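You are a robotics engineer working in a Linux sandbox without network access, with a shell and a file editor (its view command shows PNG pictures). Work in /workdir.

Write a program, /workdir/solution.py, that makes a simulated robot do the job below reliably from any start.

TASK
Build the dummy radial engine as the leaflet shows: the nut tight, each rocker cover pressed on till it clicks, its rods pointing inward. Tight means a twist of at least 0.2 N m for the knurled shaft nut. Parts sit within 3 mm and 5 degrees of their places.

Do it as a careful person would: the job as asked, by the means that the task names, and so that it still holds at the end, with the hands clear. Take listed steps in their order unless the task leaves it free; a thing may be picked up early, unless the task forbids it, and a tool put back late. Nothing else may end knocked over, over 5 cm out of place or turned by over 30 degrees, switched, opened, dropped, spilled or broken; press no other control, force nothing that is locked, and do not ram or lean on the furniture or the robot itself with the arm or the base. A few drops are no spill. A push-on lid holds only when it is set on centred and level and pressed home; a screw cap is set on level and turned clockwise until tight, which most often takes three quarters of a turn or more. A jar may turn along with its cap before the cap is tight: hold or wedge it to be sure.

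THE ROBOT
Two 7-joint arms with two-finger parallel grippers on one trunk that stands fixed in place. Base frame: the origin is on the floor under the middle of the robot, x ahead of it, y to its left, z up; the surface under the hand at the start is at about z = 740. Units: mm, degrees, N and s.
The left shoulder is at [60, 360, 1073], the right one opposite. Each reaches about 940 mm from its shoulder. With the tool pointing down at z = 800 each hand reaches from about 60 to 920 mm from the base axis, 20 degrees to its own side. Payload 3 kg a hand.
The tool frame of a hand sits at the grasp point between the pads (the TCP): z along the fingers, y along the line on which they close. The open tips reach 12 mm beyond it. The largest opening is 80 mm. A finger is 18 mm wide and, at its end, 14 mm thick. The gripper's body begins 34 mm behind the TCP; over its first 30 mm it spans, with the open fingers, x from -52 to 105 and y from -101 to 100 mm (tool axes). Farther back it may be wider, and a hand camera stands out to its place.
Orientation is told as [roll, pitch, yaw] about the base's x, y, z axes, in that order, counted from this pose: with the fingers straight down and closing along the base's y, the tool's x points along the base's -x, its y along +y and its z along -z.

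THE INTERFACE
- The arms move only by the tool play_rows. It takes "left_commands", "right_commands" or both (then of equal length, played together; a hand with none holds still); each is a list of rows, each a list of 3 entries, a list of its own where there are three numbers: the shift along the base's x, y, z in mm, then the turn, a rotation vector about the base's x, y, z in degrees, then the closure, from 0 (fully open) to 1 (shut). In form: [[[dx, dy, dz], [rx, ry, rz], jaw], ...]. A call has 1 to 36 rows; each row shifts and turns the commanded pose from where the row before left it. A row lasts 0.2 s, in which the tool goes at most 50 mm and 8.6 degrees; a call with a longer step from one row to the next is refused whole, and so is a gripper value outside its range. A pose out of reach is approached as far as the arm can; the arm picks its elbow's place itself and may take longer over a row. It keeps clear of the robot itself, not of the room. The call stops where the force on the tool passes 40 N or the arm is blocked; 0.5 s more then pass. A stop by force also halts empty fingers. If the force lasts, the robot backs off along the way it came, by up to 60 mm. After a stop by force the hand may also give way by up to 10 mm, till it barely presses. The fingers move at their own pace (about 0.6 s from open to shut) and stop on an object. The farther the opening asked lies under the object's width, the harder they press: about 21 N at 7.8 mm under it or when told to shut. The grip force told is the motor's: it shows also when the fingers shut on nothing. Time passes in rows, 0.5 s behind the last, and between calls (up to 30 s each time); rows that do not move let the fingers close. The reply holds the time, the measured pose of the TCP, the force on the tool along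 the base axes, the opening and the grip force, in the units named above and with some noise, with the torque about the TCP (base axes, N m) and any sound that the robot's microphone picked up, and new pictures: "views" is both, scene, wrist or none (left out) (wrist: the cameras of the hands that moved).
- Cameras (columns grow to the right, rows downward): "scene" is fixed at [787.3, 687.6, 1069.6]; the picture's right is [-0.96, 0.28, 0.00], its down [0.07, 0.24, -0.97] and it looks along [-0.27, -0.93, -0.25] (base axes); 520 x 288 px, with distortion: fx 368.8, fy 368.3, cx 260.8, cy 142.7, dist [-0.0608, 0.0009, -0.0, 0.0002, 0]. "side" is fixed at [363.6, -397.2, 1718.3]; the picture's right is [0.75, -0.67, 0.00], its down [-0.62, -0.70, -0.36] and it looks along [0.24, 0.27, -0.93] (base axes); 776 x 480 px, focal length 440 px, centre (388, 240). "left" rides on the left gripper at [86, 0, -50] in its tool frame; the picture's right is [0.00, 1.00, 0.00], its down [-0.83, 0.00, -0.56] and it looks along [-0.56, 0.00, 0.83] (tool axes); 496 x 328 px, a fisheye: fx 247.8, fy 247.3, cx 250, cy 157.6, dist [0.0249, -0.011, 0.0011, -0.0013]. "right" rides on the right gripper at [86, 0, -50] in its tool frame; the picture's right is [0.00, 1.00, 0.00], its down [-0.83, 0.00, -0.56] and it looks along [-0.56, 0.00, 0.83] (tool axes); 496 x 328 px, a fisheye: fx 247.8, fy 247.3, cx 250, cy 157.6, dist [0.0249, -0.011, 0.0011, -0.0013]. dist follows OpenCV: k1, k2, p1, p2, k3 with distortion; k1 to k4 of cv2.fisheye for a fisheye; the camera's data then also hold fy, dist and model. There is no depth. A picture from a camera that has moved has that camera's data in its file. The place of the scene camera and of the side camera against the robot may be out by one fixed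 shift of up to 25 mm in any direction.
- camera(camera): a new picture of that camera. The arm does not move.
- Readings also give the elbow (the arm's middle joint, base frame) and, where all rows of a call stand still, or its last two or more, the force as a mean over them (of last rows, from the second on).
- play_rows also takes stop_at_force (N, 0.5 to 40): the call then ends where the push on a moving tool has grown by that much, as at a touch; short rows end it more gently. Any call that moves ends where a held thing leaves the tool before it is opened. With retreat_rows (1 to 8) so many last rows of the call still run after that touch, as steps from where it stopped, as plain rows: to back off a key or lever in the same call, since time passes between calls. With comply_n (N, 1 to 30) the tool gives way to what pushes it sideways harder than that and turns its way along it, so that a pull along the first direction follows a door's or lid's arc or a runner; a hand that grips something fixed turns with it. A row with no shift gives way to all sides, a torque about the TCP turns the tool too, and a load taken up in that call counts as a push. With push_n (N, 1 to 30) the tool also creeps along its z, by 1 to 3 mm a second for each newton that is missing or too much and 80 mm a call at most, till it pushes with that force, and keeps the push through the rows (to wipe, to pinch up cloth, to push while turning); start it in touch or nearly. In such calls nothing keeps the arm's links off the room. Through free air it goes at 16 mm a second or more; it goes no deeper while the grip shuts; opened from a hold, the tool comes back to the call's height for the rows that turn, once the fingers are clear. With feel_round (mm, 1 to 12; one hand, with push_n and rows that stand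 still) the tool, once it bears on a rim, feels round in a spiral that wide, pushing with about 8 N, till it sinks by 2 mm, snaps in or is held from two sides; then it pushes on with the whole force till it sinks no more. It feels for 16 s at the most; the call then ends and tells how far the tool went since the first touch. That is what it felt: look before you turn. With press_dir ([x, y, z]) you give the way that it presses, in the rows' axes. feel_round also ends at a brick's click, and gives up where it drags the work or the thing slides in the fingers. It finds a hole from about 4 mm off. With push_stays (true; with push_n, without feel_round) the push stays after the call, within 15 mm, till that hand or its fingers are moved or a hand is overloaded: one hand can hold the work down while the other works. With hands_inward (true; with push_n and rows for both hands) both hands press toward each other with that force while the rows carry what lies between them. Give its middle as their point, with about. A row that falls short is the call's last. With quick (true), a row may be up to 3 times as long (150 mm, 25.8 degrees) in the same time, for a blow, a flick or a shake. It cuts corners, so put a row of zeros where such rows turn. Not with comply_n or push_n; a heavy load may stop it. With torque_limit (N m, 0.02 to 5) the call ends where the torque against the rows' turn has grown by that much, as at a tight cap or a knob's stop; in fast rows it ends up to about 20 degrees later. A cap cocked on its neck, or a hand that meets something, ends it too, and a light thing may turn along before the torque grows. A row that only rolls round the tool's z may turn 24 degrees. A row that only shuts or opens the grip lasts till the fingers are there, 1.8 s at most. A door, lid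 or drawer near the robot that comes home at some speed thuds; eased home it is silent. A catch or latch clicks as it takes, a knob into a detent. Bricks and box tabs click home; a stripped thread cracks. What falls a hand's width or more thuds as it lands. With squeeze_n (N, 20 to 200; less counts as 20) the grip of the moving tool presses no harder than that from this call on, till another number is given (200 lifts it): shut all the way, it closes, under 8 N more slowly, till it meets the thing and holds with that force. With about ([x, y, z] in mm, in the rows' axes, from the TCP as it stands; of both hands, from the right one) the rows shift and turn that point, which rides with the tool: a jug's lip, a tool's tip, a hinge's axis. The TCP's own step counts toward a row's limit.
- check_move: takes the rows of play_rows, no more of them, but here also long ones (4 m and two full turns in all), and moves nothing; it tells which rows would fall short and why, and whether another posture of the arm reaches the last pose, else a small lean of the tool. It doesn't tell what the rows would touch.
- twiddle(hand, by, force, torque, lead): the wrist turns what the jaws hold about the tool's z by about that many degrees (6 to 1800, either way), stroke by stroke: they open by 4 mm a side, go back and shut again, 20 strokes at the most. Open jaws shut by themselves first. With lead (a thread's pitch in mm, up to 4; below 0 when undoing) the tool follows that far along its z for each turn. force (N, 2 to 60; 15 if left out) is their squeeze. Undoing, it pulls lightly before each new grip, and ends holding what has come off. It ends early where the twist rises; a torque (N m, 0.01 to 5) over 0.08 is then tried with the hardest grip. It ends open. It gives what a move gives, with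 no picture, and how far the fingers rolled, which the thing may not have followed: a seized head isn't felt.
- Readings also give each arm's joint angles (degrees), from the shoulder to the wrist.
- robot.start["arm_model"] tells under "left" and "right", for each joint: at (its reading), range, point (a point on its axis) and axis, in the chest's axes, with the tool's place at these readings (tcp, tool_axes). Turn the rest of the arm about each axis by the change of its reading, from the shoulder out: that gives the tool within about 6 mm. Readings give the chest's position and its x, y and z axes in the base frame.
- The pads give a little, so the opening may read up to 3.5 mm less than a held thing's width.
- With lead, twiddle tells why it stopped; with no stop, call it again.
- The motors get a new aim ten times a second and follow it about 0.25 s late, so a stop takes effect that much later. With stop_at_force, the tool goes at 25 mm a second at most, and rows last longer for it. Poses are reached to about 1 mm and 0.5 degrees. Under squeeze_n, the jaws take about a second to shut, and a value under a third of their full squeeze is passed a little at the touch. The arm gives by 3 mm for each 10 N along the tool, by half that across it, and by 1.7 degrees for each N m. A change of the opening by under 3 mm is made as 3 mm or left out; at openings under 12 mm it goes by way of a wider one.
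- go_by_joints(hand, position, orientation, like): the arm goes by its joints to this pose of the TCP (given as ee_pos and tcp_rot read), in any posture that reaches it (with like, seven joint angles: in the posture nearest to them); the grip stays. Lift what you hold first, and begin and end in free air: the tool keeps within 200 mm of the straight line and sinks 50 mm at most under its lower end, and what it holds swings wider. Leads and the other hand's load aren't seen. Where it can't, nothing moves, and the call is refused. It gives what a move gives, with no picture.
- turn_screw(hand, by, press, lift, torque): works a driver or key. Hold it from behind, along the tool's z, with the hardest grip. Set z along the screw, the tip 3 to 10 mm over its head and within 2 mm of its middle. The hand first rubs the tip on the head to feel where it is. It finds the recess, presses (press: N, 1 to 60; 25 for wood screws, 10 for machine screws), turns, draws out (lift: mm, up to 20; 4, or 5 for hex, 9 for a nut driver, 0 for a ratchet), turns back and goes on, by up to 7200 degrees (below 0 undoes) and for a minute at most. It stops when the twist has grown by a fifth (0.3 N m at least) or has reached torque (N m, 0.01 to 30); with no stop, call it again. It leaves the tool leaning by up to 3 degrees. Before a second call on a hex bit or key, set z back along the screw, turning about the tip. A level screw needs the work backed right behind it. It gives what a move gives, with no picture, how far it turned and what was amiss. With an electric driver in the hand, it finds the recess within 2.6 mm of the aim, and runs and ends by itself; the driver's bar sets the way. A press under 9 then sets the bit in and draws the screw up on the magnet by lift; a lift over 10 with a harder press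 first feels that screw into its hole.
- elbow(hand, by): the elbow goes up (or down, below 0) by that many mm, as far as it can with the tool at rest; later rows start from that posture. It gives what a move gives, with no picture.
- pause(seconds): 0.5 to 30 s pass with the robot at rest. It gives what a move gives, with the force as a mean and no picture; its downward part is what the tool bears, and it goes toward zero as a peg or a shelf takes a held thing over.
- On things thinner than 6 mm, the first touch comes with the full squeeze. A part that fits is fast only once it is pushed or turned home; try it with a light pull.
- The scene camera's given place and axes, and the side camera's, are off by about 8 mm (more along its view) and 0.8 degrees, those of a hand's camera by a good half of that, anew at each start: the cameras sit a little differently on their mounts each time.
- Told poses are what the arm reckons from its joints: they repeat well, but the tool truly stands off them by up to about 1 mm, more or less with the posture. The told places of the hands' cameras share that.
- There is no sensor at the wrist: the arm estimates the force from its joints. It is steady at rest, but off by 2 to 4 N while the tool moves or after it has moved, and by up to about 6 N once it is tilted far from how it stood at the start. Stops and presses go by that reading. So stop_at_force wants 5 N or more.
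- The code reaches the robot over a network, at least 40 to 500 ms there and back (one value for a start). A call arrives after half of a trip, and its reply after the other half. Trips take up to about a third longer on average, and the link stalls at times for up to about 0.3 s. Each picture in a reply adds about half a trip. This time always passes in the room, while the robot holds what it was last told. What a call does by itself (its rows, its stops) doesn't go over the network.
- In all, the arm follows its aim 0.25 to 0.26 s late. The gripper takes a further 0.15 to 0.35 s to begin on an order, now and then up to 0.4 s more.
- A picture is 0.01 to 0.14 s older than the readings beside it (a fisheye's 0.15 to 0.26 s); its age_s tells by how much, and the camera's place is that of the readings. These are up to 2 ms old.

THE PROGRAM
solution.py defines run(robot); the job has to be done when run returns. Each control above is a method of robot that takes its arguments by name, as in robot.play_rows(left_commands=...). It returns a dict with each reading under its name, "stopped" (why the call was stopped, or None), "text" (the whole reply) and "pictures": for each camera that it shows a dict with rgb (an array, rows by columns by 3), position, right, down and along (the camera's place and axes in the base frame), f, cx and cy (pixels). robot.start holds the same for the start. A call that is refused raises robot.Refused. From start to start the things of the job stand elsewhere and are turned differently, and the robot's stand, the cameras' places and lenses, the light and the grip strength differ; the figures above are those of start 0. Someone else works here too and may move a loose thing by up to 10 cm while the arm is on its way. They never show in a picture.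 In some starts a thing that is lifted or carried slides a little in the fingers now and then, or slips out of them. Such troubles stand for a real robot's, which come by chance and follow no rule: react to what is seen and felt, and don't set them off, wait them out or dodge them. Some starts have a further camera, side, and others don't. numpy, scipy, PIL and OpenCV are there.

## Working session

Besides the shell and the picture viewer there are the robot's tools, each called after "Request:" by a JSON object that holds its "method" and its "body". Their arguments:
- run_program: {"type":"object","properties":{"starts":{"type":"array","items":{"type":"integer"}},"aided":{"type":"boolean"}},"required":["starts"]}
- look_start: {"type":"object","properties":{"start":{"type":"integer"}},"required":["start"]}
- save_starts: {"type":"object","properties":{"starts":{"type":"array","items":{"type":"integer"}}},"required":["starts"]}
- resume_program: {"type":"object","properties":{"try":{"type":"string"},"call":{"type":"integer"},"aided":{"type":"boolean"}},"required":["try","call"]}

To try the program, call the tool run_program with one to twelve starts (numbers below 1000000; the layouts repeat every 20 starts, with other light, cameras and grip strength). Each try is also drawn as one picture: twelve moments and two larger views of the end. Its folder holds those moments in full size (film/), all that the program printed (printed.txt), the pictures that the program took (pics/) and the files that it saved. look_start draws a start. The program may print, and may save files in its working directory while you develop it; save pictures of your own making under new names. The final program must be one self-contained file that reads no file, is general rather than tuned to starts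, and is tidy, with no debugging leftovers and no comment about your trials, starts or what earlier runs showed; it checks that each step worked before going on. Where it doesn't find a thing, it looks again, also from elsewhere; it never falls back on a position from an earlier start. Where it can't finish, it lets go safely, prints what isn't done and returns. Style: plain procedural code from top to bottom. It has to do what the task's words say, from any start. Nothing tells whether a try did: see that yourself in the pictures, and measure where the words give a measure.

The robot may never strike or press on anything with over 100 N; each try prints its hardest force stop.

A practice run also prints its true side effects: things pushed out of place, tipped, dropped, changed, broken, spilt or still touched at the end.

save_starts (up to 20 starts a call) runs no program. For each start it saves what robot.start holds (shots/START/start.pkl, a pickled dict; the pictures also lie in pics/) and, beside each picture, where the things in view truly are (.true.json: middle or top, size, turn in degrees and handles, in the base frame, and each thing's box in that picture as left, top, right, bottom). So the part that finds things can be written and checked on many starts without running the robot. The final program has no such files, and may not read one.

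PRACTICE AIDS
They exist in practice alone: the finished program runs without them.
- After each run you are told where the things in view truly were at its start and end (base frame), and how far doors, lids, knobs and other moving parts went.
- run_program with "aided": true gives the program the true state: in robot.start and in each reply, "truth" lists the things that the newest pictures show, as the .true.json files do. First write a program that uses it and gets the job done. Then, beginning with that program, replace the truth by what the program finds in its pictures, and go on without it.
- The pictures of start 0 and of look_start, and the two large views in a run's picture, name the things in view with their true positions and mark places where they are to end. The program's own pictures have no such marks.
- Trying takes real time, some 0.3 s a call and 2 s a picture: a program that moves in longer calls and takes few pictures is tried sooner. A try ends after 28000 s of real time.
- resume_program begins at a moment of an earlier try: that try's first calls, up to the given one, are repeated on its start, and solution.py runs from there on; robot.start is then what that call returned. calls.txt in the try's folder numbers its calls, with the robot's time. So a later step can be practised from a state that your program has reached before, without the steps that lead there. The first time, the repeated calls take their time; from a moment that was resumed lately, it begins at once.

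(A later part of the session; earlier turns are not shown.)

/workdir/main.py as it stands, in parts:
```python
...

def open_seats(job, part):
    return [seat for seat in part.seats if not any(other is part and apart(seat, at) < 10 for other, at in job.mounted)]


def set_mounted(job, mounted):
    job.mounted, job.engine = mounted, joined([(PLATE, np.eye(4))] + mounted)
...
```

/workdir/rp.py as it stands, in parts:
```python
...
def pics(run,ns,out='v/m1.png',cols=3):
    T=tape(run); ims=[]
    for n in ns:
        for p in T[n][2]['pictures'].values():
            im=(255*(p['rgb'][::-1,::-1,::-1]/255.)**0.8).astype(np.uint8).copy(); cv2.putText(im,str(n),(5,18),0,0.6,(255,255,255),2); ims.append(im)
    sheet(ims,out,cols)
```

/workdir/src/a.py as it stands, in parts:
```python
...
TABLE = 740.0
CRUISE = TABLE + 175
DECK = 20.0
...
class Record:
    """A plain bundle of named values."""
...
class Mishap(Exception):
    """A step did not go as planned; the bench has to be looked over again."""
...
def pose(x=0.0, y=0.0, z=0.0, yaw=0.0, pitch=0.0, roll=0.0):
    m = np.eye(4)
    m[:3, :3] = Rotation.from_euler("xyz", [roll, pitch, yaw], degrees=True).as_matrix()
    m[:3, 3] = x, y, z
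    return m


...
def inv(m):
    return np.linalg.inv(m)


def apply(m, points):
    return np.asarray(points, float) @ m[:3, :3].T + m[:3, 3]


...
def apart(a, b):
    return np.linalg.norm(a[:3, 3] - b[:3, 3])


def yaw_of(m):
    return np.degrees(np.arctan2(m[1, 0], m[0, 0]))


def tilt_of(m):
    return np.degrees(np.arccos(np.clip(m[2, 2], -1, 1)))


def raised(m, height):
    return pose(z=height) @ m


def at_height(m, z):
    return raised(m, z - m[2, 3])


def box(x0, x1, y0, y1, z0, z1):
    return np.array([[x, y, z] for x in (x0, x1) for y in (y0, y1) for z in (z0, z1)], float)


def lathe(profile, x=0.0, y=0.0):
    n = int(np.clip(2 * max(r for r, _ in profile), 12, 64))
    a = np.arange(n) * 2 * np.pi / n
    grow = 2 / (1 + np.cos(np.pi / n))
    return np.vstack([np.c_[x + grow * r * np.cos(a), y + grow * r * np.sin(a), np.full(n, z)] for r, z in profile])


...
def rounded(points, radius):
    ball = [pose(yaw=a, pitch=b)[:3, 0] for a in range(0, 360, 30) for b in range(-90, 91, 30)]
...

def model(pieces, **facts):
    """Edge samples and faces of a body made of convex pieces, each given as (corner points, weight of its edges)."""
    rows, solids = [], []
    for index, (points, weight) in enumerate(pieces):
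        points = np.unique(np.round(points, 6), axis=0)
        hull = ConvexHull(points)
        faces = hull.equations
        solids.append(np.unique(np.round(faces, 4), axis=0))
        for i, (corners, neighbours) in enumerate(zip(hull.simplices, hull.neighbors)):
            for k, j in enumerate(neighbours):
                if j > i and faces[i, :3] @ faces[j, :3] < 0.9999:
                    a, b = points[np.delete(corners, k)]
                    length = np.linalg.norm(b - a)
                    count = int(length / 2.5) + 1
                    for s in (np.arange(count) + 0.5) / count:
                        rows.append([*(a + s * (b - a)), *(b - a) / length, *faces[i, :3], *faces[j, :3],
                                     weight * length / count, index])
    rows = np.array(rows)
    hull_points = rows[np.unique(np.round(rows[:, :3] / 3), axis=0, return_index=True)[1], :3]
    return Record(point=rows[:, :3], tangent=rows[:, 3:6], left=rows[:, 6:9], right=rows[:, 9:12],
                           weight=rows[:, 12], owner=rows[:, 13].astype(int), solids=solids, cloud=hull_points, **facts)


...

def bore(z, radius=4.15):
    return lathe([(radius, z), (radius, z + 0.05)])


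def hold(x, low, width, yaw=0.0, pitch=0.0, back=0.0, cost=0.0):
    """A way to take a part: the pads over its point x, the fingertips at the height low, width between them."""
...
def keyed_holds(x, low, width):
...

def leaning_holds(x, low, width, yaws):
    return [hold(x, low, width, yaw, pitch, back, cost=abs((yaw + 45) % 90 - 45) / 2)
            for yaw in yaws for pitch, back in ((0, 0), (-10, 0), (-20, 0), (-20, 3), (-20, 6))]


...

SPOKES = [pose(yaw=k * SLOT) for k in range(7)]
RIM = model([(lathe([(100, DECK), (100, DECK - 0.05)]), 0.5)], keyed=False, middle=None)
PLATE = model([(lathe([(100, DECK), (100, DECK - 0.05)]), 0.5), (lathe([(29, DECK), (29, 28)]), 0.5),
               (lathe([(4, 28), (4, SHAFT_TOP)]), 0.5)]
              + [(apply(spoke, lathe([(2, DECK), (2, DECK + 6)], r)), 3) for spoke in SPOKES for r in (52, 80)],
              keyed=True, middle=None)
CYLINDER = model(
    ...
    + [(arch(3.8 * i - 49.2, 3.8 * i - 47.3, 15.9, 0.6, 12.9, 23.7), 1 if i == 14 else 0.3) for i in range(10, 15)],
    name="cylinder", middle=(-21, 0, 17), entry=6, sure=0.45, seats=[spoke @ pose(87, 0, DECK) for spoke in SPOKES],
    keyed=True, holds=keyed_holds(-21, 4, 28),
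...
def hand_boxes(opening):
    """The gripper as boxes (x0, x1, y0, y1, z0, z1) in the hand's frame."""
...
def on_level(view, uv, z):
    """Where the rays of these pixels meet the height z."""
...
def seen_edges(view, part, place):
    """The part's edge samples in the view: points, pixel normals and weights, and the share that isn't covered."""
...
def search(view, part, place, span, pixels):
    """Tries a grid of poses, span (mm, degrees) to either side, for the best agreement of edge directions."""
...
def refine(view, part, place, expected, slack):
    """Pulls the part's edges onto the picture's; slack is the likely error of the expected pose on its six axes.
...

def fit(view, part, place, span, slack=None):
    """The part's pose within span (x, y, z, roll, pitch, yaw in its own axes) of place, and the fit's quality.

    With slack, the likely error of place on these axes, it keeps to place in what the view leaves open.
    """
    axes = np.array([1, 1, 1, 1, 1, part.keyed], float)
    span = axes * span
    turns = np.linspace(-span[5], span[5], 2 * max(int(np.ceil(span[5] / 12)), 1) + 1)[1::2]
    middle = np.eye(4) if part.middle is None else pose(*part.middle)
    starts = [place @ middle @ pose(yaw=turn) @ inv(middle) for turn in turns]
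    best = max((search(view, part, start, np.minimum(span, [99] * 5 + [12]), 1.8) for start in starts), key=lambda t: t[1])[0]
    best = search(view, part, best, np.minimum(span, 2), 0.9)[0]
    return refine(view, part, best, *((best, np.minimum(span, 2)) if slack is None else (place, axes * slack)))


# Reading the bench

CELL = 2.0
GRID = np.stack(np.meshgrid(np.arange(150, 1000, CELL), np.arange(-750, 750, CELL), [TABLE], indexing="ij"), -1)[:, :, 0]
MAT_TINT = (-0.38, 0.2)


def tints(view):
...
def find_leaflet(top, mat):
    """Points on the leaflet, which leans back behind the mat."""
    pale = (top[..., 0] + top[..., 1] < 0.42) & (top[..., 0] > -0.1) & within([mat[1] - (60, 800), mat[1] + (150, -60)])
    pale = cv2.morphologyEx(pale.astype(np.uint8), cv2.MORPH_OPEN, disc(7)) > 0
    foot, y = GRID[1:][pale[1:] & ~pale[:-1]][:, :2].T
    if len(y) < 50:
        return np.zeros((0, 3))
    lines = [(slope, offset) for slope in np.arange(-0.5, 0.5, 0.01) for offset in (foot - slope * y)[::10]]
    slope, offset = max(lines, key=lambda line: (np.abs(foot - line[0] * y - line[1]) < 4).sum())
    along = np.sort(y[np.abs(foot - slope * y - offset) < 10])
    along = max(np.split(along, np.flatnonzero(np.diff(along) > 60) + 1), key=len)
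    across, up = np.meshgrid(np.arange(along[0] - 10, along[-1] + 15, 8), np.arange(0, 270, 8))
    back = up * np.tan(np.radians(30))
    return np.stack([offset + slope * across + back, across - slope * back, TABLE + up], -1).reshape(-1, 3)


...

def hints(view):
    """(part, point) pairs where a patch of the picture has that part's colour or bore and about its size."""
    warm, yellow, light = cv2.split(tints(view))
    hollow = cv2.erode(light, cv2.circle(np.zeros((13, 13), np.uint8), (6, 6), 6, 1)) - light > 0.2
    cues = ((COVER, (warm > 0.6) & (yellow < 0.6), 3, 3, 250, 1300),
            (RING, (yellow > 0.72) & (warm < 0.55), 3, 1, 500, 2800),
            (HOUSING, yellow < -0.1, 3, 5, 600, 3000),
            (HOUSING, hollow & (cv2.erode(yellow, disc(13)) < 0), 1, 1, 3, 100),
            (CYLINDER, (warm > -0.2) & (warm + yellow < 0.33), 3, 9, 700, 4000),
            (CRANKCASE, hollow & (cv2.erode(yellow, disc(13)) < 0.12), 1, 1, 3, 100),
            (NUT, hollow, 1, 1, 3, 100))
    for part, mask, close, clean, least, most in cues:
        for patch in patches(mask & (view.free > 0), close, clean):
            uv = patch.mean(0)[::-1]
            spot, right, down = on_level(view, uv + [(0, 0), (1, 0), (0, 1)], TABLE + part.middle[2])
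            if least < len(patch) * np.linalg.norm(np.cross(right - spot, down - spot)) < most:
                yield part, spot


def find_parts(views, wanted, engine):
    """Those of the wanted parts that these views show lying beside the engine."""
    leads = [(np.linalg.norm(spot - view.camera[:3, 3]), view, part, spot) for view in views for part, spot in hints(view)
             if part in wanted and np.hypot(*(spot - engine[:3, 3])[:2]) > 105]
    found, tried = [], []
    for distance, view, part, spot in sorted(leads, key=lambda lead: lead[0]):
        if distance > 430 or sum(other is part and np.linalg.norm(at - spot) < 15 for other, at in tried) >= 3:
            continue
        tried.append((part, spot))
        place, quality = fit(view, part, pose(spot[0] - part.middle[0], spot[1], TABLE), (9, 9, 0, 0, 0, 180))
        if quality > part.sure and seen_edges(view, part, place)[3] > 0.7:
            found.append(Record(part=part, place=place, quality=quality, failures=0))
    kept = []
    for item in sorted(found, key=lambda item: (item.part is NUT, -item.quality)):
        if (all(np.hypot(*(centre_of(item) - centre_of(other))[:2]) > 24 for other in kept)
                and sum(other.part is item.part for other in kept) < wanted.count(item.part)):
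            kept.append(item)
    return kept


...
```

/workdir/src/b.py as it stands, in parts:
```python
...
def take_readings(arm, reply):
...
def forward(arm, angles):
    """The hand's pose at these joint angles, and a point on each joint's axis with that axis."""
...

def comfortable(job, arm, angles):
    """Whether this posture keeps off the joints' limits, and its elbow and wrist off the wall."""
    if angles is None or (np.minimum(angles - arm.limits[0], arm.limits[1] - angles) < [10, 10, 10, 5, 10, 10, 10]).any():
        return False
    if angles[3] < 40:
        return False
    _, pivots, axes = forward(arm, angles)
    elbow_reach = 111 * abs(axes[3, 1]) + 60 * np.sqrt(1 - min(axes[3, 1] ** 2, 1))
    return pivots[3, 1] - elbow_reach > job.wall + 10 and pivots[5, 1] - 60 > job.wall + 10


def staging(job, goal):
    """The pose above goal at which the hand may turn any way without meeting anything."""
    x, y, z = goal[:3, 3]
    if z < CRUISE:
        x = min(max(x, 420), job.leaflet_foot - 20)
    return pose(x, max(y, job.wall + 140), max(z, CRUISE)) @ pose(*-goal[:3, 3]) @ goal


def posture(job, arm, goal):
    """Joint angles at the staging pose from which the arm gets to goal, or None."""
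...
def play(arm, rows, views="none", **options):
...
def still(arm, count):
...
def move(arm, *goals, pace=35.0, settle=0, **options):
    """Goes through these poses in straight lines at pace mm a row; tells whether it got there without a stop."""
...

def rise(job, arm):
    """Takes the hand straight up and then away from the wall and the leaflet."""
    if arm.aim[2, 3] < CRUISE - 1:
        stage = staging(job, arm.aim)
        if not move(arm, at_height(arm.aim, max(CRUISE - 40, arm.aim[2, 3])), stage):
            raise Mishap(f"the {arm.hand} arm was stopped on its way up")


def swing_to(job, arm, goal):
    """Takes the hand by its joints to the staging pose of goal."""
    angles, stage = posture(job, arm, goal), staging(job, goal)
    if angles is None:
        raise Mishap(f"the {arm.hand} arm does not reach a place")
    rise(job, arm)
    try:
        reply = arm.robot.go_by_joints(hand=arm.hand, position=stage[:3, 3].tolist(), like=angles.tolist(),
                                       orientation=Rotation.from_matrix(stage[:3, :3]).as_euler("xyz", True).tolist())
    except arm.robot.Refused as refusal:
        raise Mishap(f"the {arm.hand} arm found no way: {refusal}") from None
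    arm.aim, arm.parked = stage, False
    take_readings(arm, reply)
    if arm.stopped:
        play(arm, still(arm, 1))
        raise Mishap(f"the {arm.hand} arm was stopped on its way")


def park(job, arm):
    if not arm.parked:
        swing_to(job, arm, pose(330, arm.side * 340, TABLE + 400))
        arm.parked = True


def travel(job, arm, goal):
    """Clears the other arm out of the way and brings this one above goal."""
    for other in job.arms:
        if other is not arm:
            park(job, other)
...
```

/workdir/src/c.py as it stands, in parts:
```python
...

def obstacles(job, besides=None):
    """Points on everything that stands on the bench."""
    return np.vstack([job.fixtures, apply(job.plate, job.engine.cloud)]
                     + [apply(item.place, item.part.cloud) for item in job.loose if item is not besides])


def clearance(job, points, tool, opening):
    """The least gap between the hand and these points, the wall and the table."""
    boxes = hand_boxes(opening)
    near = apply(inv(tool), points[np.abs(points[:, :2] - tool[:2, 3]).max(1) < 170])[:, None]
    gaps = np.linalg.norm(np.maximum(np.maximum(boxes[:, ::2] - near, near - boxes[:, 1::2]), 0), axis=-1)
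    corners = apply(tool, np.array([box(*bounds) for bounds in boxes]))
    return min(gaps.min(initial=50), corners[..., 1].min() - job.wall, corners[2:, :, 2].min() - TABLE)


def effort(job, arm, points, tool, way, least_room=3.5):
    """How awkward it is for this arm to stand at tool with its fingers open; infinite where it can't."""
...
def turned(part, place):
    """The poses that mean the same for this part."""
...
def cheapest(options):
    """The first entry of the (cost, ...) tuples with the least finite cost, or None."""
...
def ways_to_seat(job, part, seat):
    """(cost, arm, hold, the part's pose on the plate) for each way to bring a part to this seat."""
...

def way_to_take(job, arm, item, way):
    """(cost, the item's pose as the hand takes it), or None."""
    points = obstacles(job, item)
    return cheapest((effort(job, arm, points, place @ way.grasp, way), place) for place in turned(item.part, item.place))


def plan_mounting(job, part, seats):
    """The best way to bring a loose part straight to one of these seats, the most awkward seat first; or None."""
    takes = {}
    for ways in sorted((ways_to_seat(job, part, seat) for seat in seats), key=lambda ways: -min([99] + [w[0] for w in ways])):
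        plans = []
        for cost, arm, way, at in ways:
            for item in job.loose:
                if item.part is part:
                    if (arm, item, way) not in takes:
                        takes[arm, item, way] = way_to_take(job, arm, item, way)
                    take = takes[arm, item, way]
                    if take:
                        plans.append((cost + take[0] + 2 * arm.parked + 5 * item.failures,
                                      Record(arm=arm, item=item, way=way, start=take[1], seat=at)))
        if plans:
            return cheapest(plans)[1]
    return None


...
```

View /workdir/v/m1.png

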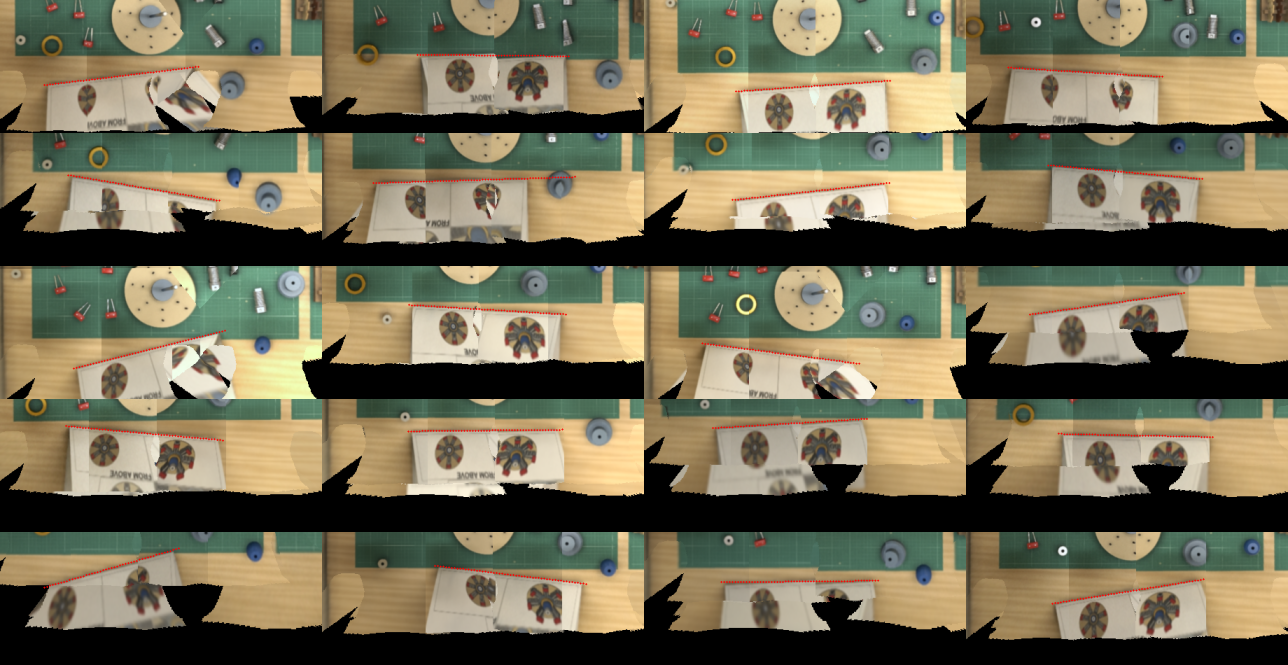

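```bash
cd /workdir && cp -r src src_019 && python3 - <<'E'
s=open('src/a.py').read()
def rep(a,b,cnt=1):
    global s
    assert s.count(a)>=1,a
    s=s.replace(a,b)
def cut(a,b,new):
    global s
    i=s.index(a); j=s.index(b,i); s=s[:i]+new+s[j:]
rep('np.diff(along) > 60','np.diff(along) > 30')
rep('CRUISE = TABLE + 175','CRUISE = TABLE + 155')
cut('    hull_points = rows[','def bore(','''    cloud = rows[np.unique(np.round(rows[:, :3] / 3), axis=0, return_index=True)[1], :3]
    return Record(point=rows[:, :3], tangent=rows[:, 3:6], left=rows[:, 6:9], right=rows[:, 9:12], weight=rows[:, 12],
                  owner=rows[:, 13].astype(int), solids=solids, cloud=cloud, **facts)


def joined(members, keyed=True):
    """One model of several (model, pose) pairs that hide each other."""
    first = np.cumsum([0] + [len(part.solids) for part, _ in members])
    whole = {name: np.vstack([getattr(part, name) @ at[:3, :3].T for part, at in members])
             for name in ("tangent", "left", "right")}
    whole.update({name: np.vstack([apply(at, getattr(part, name)) for part, at in members]) for name in ("point", "cloud")})
    return Record(weight=np.concatenate([part.weight for part, _ in members]),
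                  owner=np.concatenate([part.owner + k for (part, _), k in zip(members, first)]),
                  solids=[faces @ inv(at) for part, at in members for faces in part.solids], keyed=keyed, **whole)


''')
cut('def leaning_holds(','SPOKES =','''def pinches(x, z, width, turns):
    """(frame, width) pairs: the pads may close along the frame's y, with their tips up to 8 mm past its origin."""
    return [(pose(x, 0, z, turn), width) for turn in turns]


def round_grips(low, width):
    return dict(keyed=False, holds=[hold(0, low, width)], pinches=pinches(0, low + 8, width, range(0, 180, 15)))


# The kit. seats: a part's places on the plate; entry: how far above its seat it meets its pegs, stud, boss or shaft;
# holds: the ways to carry it to its seat; pinches: where else it can be taken, out of a tight place or after a fall;
# lies: the (pitch, roll) at which it can rest when it has fallen over; sure: the least quality of a fit that counts.

''')
rep('keyed=False, middle=None)','keyed=False)')
rep('''for r in (52, 80)],
              keyed=True, middle=None)''','''for r in (52, 80)],
              keyed=True)''')
cut('    name="cylinder"','KIT = (','''    name="cylinder", middle=(-21, 0, 14), entry=6, sure=0.45, seats=[spoke @ pose(87, 0, DECK) for spoke in SPOKES],
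    keyed=True, holds=keyed_holds(-21, 4, 28), pinches=pinches(-21, 12, 28, [0]) + pinches(-20, 17.5, 58, [90]),
    lies=[(0, roll) for roll in (-150, -120, -90, 90, 120, 150, 180)] + [(90, 0)])
CRANKCASE = model(
    [(lathe([(37, 0), (37, 9), (33, 14)]), 1), (lathe([(20, 14), (20, 27), (19, 28)]), 1), (bore(28), 6), (bore(-0.1), 6)],
    name="crankcase front", middle=(0, 0, 28), entry=66, sure=0.55, seats=[pose(z=28)], lies=[(0, 180)],
    **round_grips(21, 40))
CRANKCASE.pinches += pinches(0, 4, 74, range(0, 180, 15))
RING = model(
    [(lathe([(29.5, 0), (29.5, 8), (28.6, 9)]), 1), (bore(9, 20.45), 2)],
    name="ignition ring", middle=(0, 0, 6), entry=14, sure=0.55, seats=[pose(z=42)], lies=[], **round_grips(3, 59))
HOUSING = model(
    [(lathe([(22, 0), (22, 4), (21, 10), (18.5, 16.5), (15.8, 21), (13.1, 24)]), 1), (bore(24), 4), (bore(-0.1), 4)],
    name="gear housing", middle=(0, 0, 12), entry=38, sure=0.6, seats=[pose(z=56)], lies=[(0, 105), (0, 125), (0, 180)],
    **round_grips(2, 44))
NUT = model(
    [(lathe([(13.3, 0), (13.3, 13.1), (12.5, 14)]), 1), (bore(14), 3), (bore(-0.1), 3)],
    name="shaft nut", middle=(0, 0, 14), entry=7, sure=0.65, seats=[pose(z=87)], lies=[(0, 90)], **round_grips(2.5, 26.5))
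COVER = model(
    [(rounded(box(-6, 6, -13, 13, 2, 10), 2), 1)] + [(lathe([(1.55, 12), (1.55, 12.7)], 0, y), 3) for y in (-8, 8)]
    + [(rounded([[-8, 9.3 * side, 2.5], [-43.5, 5.2 * side, 2.5]], 1.35), 0.4) for side in (-1, 1)],
    name="rocker cover", middle=(0, 0, 7), entry=4, sure=0.6, seats=[spoke @ pose(87, 0, DECK + 24.3) for spoke in SPOKES],
    keyed=True, holds=keyed_holds(0, 2, 30) + [hold(0, 5.5, 16, yaw, cost=6) for yaw in (90, 270)],
    pinches=pinches(0, 10, 30, [0]) + pinches(0, 13.5, 34, range(15, 180, 15)),
    lies=[(0, 180), (-12, 180), (0, -90), (0, 90), (90, 0)])
''')
cut('def fit(view','# Reading the bench','''def fit(view, part, place, span, slack=None):
    """The part's pose within span (x, y, z, roll, pitch, yaw in its own axes) of place, and the fit's quality.

    With slack, the likely error of place on these axes, it keeps to place in what the view leaves open.
    """
    axes = np.array([1, 1, 1, 1, 1, part.keyed], float)
    span = axes * span
    turns = np.linspace(-span[5], span[5], 2 * max(int(np.ceil(span[5] / 12)), 1) + 1)[1::2]
    tries = [search(view, part, place @ pose(yaw=turn), np.minimum(span, [99] * 5 + [12]), 1.8) for turn in turns]
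    best = search(view, part, max(tries, key=lambda found: found[1])[0], np.minimum(span, 2), 0.9)[0]
    return refine(view, part, best, *((best, np.minimum(span, 2)) if slack is None else (place, axes * slack)))


def fit_lying(view, part, place, span):
    """Like fit, but with span in level axes about the part's middle, however the part lies."""
    middle = pose(*apply(place, part.middle))
    lie = inv(middle) @ place
    found, quality = fit(view, joined([(part, lie)], part.keyed or 10 < tilt_of(place) < 170), middle, span)
    return found @ lie, quality


''')
cut('def hints(view)','    warm, yellow, light','''def hints(view):
    """(part, pixel) pairs where a patch of the picture has that part's colour or bore and about its size."""
''')
rep('''                yield part, spot
''','''                yield part, uv
''')
cut('def find_parts(','    kept = []','''def resting(view, part, uv, pitch=0, roll=0):
    """The pose in which the part, so turned, rests on the table with its middle at this pixel."""
    lie = pose(pitch=pitch, roll=roll) @ pose(*-np.array(part.middle))
    return pose(*on_level(view, uv, TABLE - apply(lie, part.point)[:, 2].min())) @ lie


def find_parts(views, wanted, engine, fallen=None):
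    """Those of the wanted parts that these views show beside the engine; the fallen kind need not stand upright."""
    leads = [(view, part, uv, apply(resting(view, part, uv), part.middle))
             for view in views for part, uv in hints(view) if part in wanted]
    found, tried = [], []
    for view, part, uv, spot in sorted(leads, key=lambda lead: np.linalg.norm(lead[3] - lead[0].camera[:3, 3])):
        if (np.linalg.norm(spot - view.camera[:3, 3]) > 430 or np.hypot(*(spot - engine[:3, 3])[:2]) < 105
                or sum(other is part and np.linalg.norm(at - spot) < 15 for other, at in tried) >= 3):
            continue
        tried.append((part, spot))
        place, quality = fit_lying(view, part, resting(view, part, uv), (9, 9, 0, 0, 0, 180))
        for lie in part.lies if part is fallen else ():
            other, agreement = fit_lying(view, part, resting(view, part, uv, *lie), (9, 9, 0, 0, 0, 180))
            if agreement - 0.03 > quality:
                place, quality = other, agreement - 0.03
        if quality > part.sure and seen_edges(view, part, place)[3] > 0.7:
            found.append(Record(part=part, place=place, quality=quality, failures=0))
''')
open('src/a.py','w').write(s)

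s=open('src/b.py').read()
cut('def rise(','def park(','''def rise(job, arm):
    """Takes the hand straight up and then away from the wall and the leaflet."""
    if arm.aim[2, 3] < CRUISE - 1:
        if not move(arm, at_height(arm.aim, max(CRUISE - 25, arm.aim[2, 3])), staging(job, arm.aim)):
            raise Mishap(f"the {arm.hand} arm was stopped on its way up")


def go_by_joints(arm, goal, angles):
    """Tells whether the arm found a way to this pose and posture."""
    try:
        reply = arm.robot.go_by_joints(hand=arm.hand, position=goal[:3, 3].tolist(), like=angles.tolist(),
                                       orientation=Rotation.from_matrix(goal[:3, :3]).as_euler("xyz", True).tolist())
    except arm.robot.Refused:
        return False
    arm.aim, arm.parked = goal, False
    take_readings(arm, reply)
    if arm.stopped:
        play(arm, still(arm, 1))
        raise Mishap(f"the {arm.hand} arm was stopped on its way")
    return True


def swing_to(job, arm, goal):
    """Takes the hand by its joints to the staging pose of goal, if need be by way of higher, upright poses."""
    angles, stage = posture(job, arm, goal), staging(job, goal)
    if angles is None:
        raise Mishap(f"the {arm.hand} arm does not reach a place")
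    rise(job, arm)
    if not go_by_joints(arm, stage, angles):
        for end, like in ((arm.aim, arm.angles), (stage, angles)):
            go_by_joints(arm, pose(*end[:3, 3] + (0, 0, 50), yaw_of(end)), like)
        if not go_by_joints(arm, stage, angles):
            raise Mishap(f"the {arm.hand} arm found no way")


''')
cut('def comfortable(','def staging(','''def comfortable(job, arm, angles):
    """Whether this posture keeps off the joints' limits, and its elbow and wrist off the wall and the bench."""
    if angles is None or (np.minimum(angles - arm.limits[0], arm.limits[1] - angles) < [10, 10, 10, 5, 10, 10, 10]).any():
        return False
    _, pivots, axes = forward(arm, angles)
    elbow_reach = 111 * abs(axes[3, 1]) + 60 * np.sqrt(1 - min(axes[3, 1] ** 2, 1))
    return angles[3] > 40 and min(pivots[3, 1] - elbow_reach, pivots[5, 1] - 60) > job.wall + 10 and pivots[5, 2] > TABLE + 160


''')
rep('job.leaflet_foot - 20','job.leaflet_foot - 35')
open('src/b.py','w').write(s)

s=open('src/c.py').read()
rep('points[np.abs(points[:, :2] - tool[:2, 3]).max(1) < 170]','points[np.abs(points - apply(tool, (0, 0, 100)))[:, :2].max(1) < 180]')
cut('def way_to_take(','ZZZ' if 0 else 'def plan_mounting(','''def way_to_take(job, arm, item, way):
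    """(cost, the item's pose as the hand takes it), or None."""
    points = obstacles(job, item)
    return cheapest((effort(job, arm, points, place @ way.grasp, way), place) for place in turned(item.part, item.place))


''')
i=s.index('def plan_mounting(')
s=s[:i]+'''def plan_mounting(job, part, items):
    """The best way to bring one of these items straight to an open seat, the most awkward seat first; or None."""
    items, takes = [item for item in items if item.part is part and tilt_of(item.place) < 8], {}
    seats = [ways_to_seat(job, part, seat) for seat in open_seats(job, part)]
    for ways in sorted(seats, key=lambda ways: -min([99] + [way[0] for way in ways])):
        plans = []
        for cost, arm, way, at in ways:
            for item in items:
                if (arm, item, way) not in takes:
                    takes[arm, item, way] = way_to_take(job, arm, item, way)
                take = takes[arm, item, way]
                if take:
                    plans.append((cost + take[0] + 2 * arm.parked + 5 * item.failures,
                                  Record(arm=arm, item=item, way=way, start=take[1], seat=at)))
        if plans:
            return cheapest(plans)[1]
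    return None


def releases(part, held):
    """(cost, the hand's pose over the table) for each lean at which it may let go, the best for standing the part up first."""
    corners, options = np.array([box(*bounds) for bounds in hand_boxes(80)]), []
    for pitch in range(-70, 56, 2):
        tool = pose(pitch=pitch)
        hand, load = apply(tool, corners)[..., 2], apply(tool @ held, part.cloud)[:, 2].min()
        height, tilt = max(0.5 - load, 1.5 - hand.min(), 6 - hand[2:].min()), tilt_of(tool @ held)
        options.append((max(tilt - 20, 0) + 0.2 * tilt + 0.4 * (height + load), raised(tool, TABLE + height)))
    return sorted(options, key=lambda option: option[0])


def other_holds(job, item):
    """The ways to take this item as it lies, with the fingers closing level."""
    part, fallen = item.part, tilt_of(item.place) > 20
    own = apply(item.place, part.cloud)
    for frame, width in part.pinches:
        line = item.place @ frame
        if abs(line[2, 1]) > 0.5:
            continue
        level = pose(*line[:2, 3], max(line[2, 3] - 8, TABLE + 2), np.degrees(np.arctan2(-line[0, 1], line[1, 1])))
        askew = 30 * abs(line[2, 1]) + part.keyed * abs((yaw_of(frame) + 45) % 90 - 45) / 2 + max(width - 60, 0)
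        for yaw in (0, 180):
            for pitch, back in ((0, 0), (-10, 0), (-20, 0), (-20, 3), (-20, 6), (20, 0), (40, 0)):
                way = hold(0, 0, width, yaw, pitch, back, askew)
                if clearance(job, own, level @ way.grasp, way.opening) > 1:
                    way.grasp = inv(item.place) @ level @ way.grasp
                    way.cost += releases(part, inv(way.grasp))[0][0] if fallen else 0
                    yield way


def plan_fetching(job, items):
    """The best way to take one of these items in any hold, so as to lay it down better; or None."""
    plans = []
    for item in items:
        points = obstacles(job, item)
        plans += [(effort(job, arm, points, item.place @ way.grasp, way, 2) + 5 * item.failures,
                   Record(arm=arm, item=item, way=way, start=item.place))
                  for way in other_holds(job, item) for arm in job.arms]
    best = cheapest(plans)
    return best and best[1]


def free_place(job, arm):
    """The hand's pose for laying its load down on the mat, best so that the part can then go to an open seat."""
    load, points = arm.load, obstacles(job)
    onward = [option for seat in open_seats(job, load.part) for option in ways_to_seat(job, load.part, seat)]
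    spots = np.stack(np.meshgrid(*(np.arange(low + 50, high - 49, 25) for low, high in job.mat.T)), -1).reshape(-1, 2)
    spots = spots[spots[:, 1] > job.wall + 150]
    room = np.array([np.linalg.norm(points[:, :2] - spot, axis=1).min() for spot in spots])
    spots = spots[np.argsort(0.1 * np.linalg.norm(spots - (480, 0), axis=1) - np.minimum(room, 110))][:25]
    for _, release in releases(load.part, load.held)[::5]:
        fallback = None
        for spot in spots:
            near = points[np.linalg.norm(points[:, :2] - spot, axis=1) < 70, :2]
            for yaw in range(0, 360, 45):
                tool = pose(*spot, 0, yaw) @ release
                item = Record(part=load.part, place=tool @ load.held)
                gap = np.linalg.norm(apply(item.place, load.part.cloud[::5])[:, None, :2] - near, axis=-1).min(initial=99)
                if gap > 12 and effort(job, arm, points, tool, load.way) < np.inf:
                    if tilt_of(item.place) > 8 or any(way_to_take(job, taker, item, way) for _, taker, way, _ in onward):
                        return tool
                    fallback = tool if fallback is None else fallback
        if fallback is not None:
            return fallback
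    raise RuntimeError(f"there is no room to lay the {load.part.name} down")
'''
s=s.replace('''def obstacles(job''','''def open_seats(job, part):
    return [seat for seat in part.seats if not any(other is part and apart(seat, at) < 10 for other, at in job.mounted)]


def obstacles(job''')
open('src/c.py','w').write(s)
E
python3 - <<'E'
import pickle,cv2,numpy as np
P=pickle.load(open('/workdir/runs/003_start0/pics.pkl','rb'))
print([(i,p['tag'],p['cam']) for i,p in enumerate(P)])
E
```

```text
[(0, 'cyl above', 'left'), (1, 'cyl above', 'left'), (2, 'cyl open', 'left'), (3, 'cyl held', 'left'), (4, 'cyl lifted', 'left'), (5, 'cyl under', 'right'), (6, 'cyl under', 'right'), (7, 'cyl under', 'right'), (8, 'cyl under', 'right'), (9, 'gear open', 'left'), (10, 'gear held', 'left'), (11, 'gear under', 'right'), (12, 'gear under', 'right'), (13, 'crank open', 'left'), (14, 'crank held', 'left'), (15, 'crank under', 'right'), (16, 'crank under', 'right'), (17, 'cover above', 'right'), (18, 'cover open', 'right'), (19, 'cover held', 'right'), (20, 'cover lifted', 'right'), (21, 'cover under', 'left'), (22, 'cover under', 'left'), (23, 'cover under', 'left')]
```

```bash
cd /workdir && python3 - <<'E'
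import pickle,cv2,numpy as np
P=pickle.load(open('/workdir/runs/003_start0/pics.pkl','rb'))
ims=[P[i]['rgb'][:,:,::-1] for i in (5,7,11,15,21,23)]
cv2.imwrite('v/m1.png',np.vstack([np.hstack(ims[:3]),np.hstack(ims[3:])]))
E
```

```text
(no output)
```

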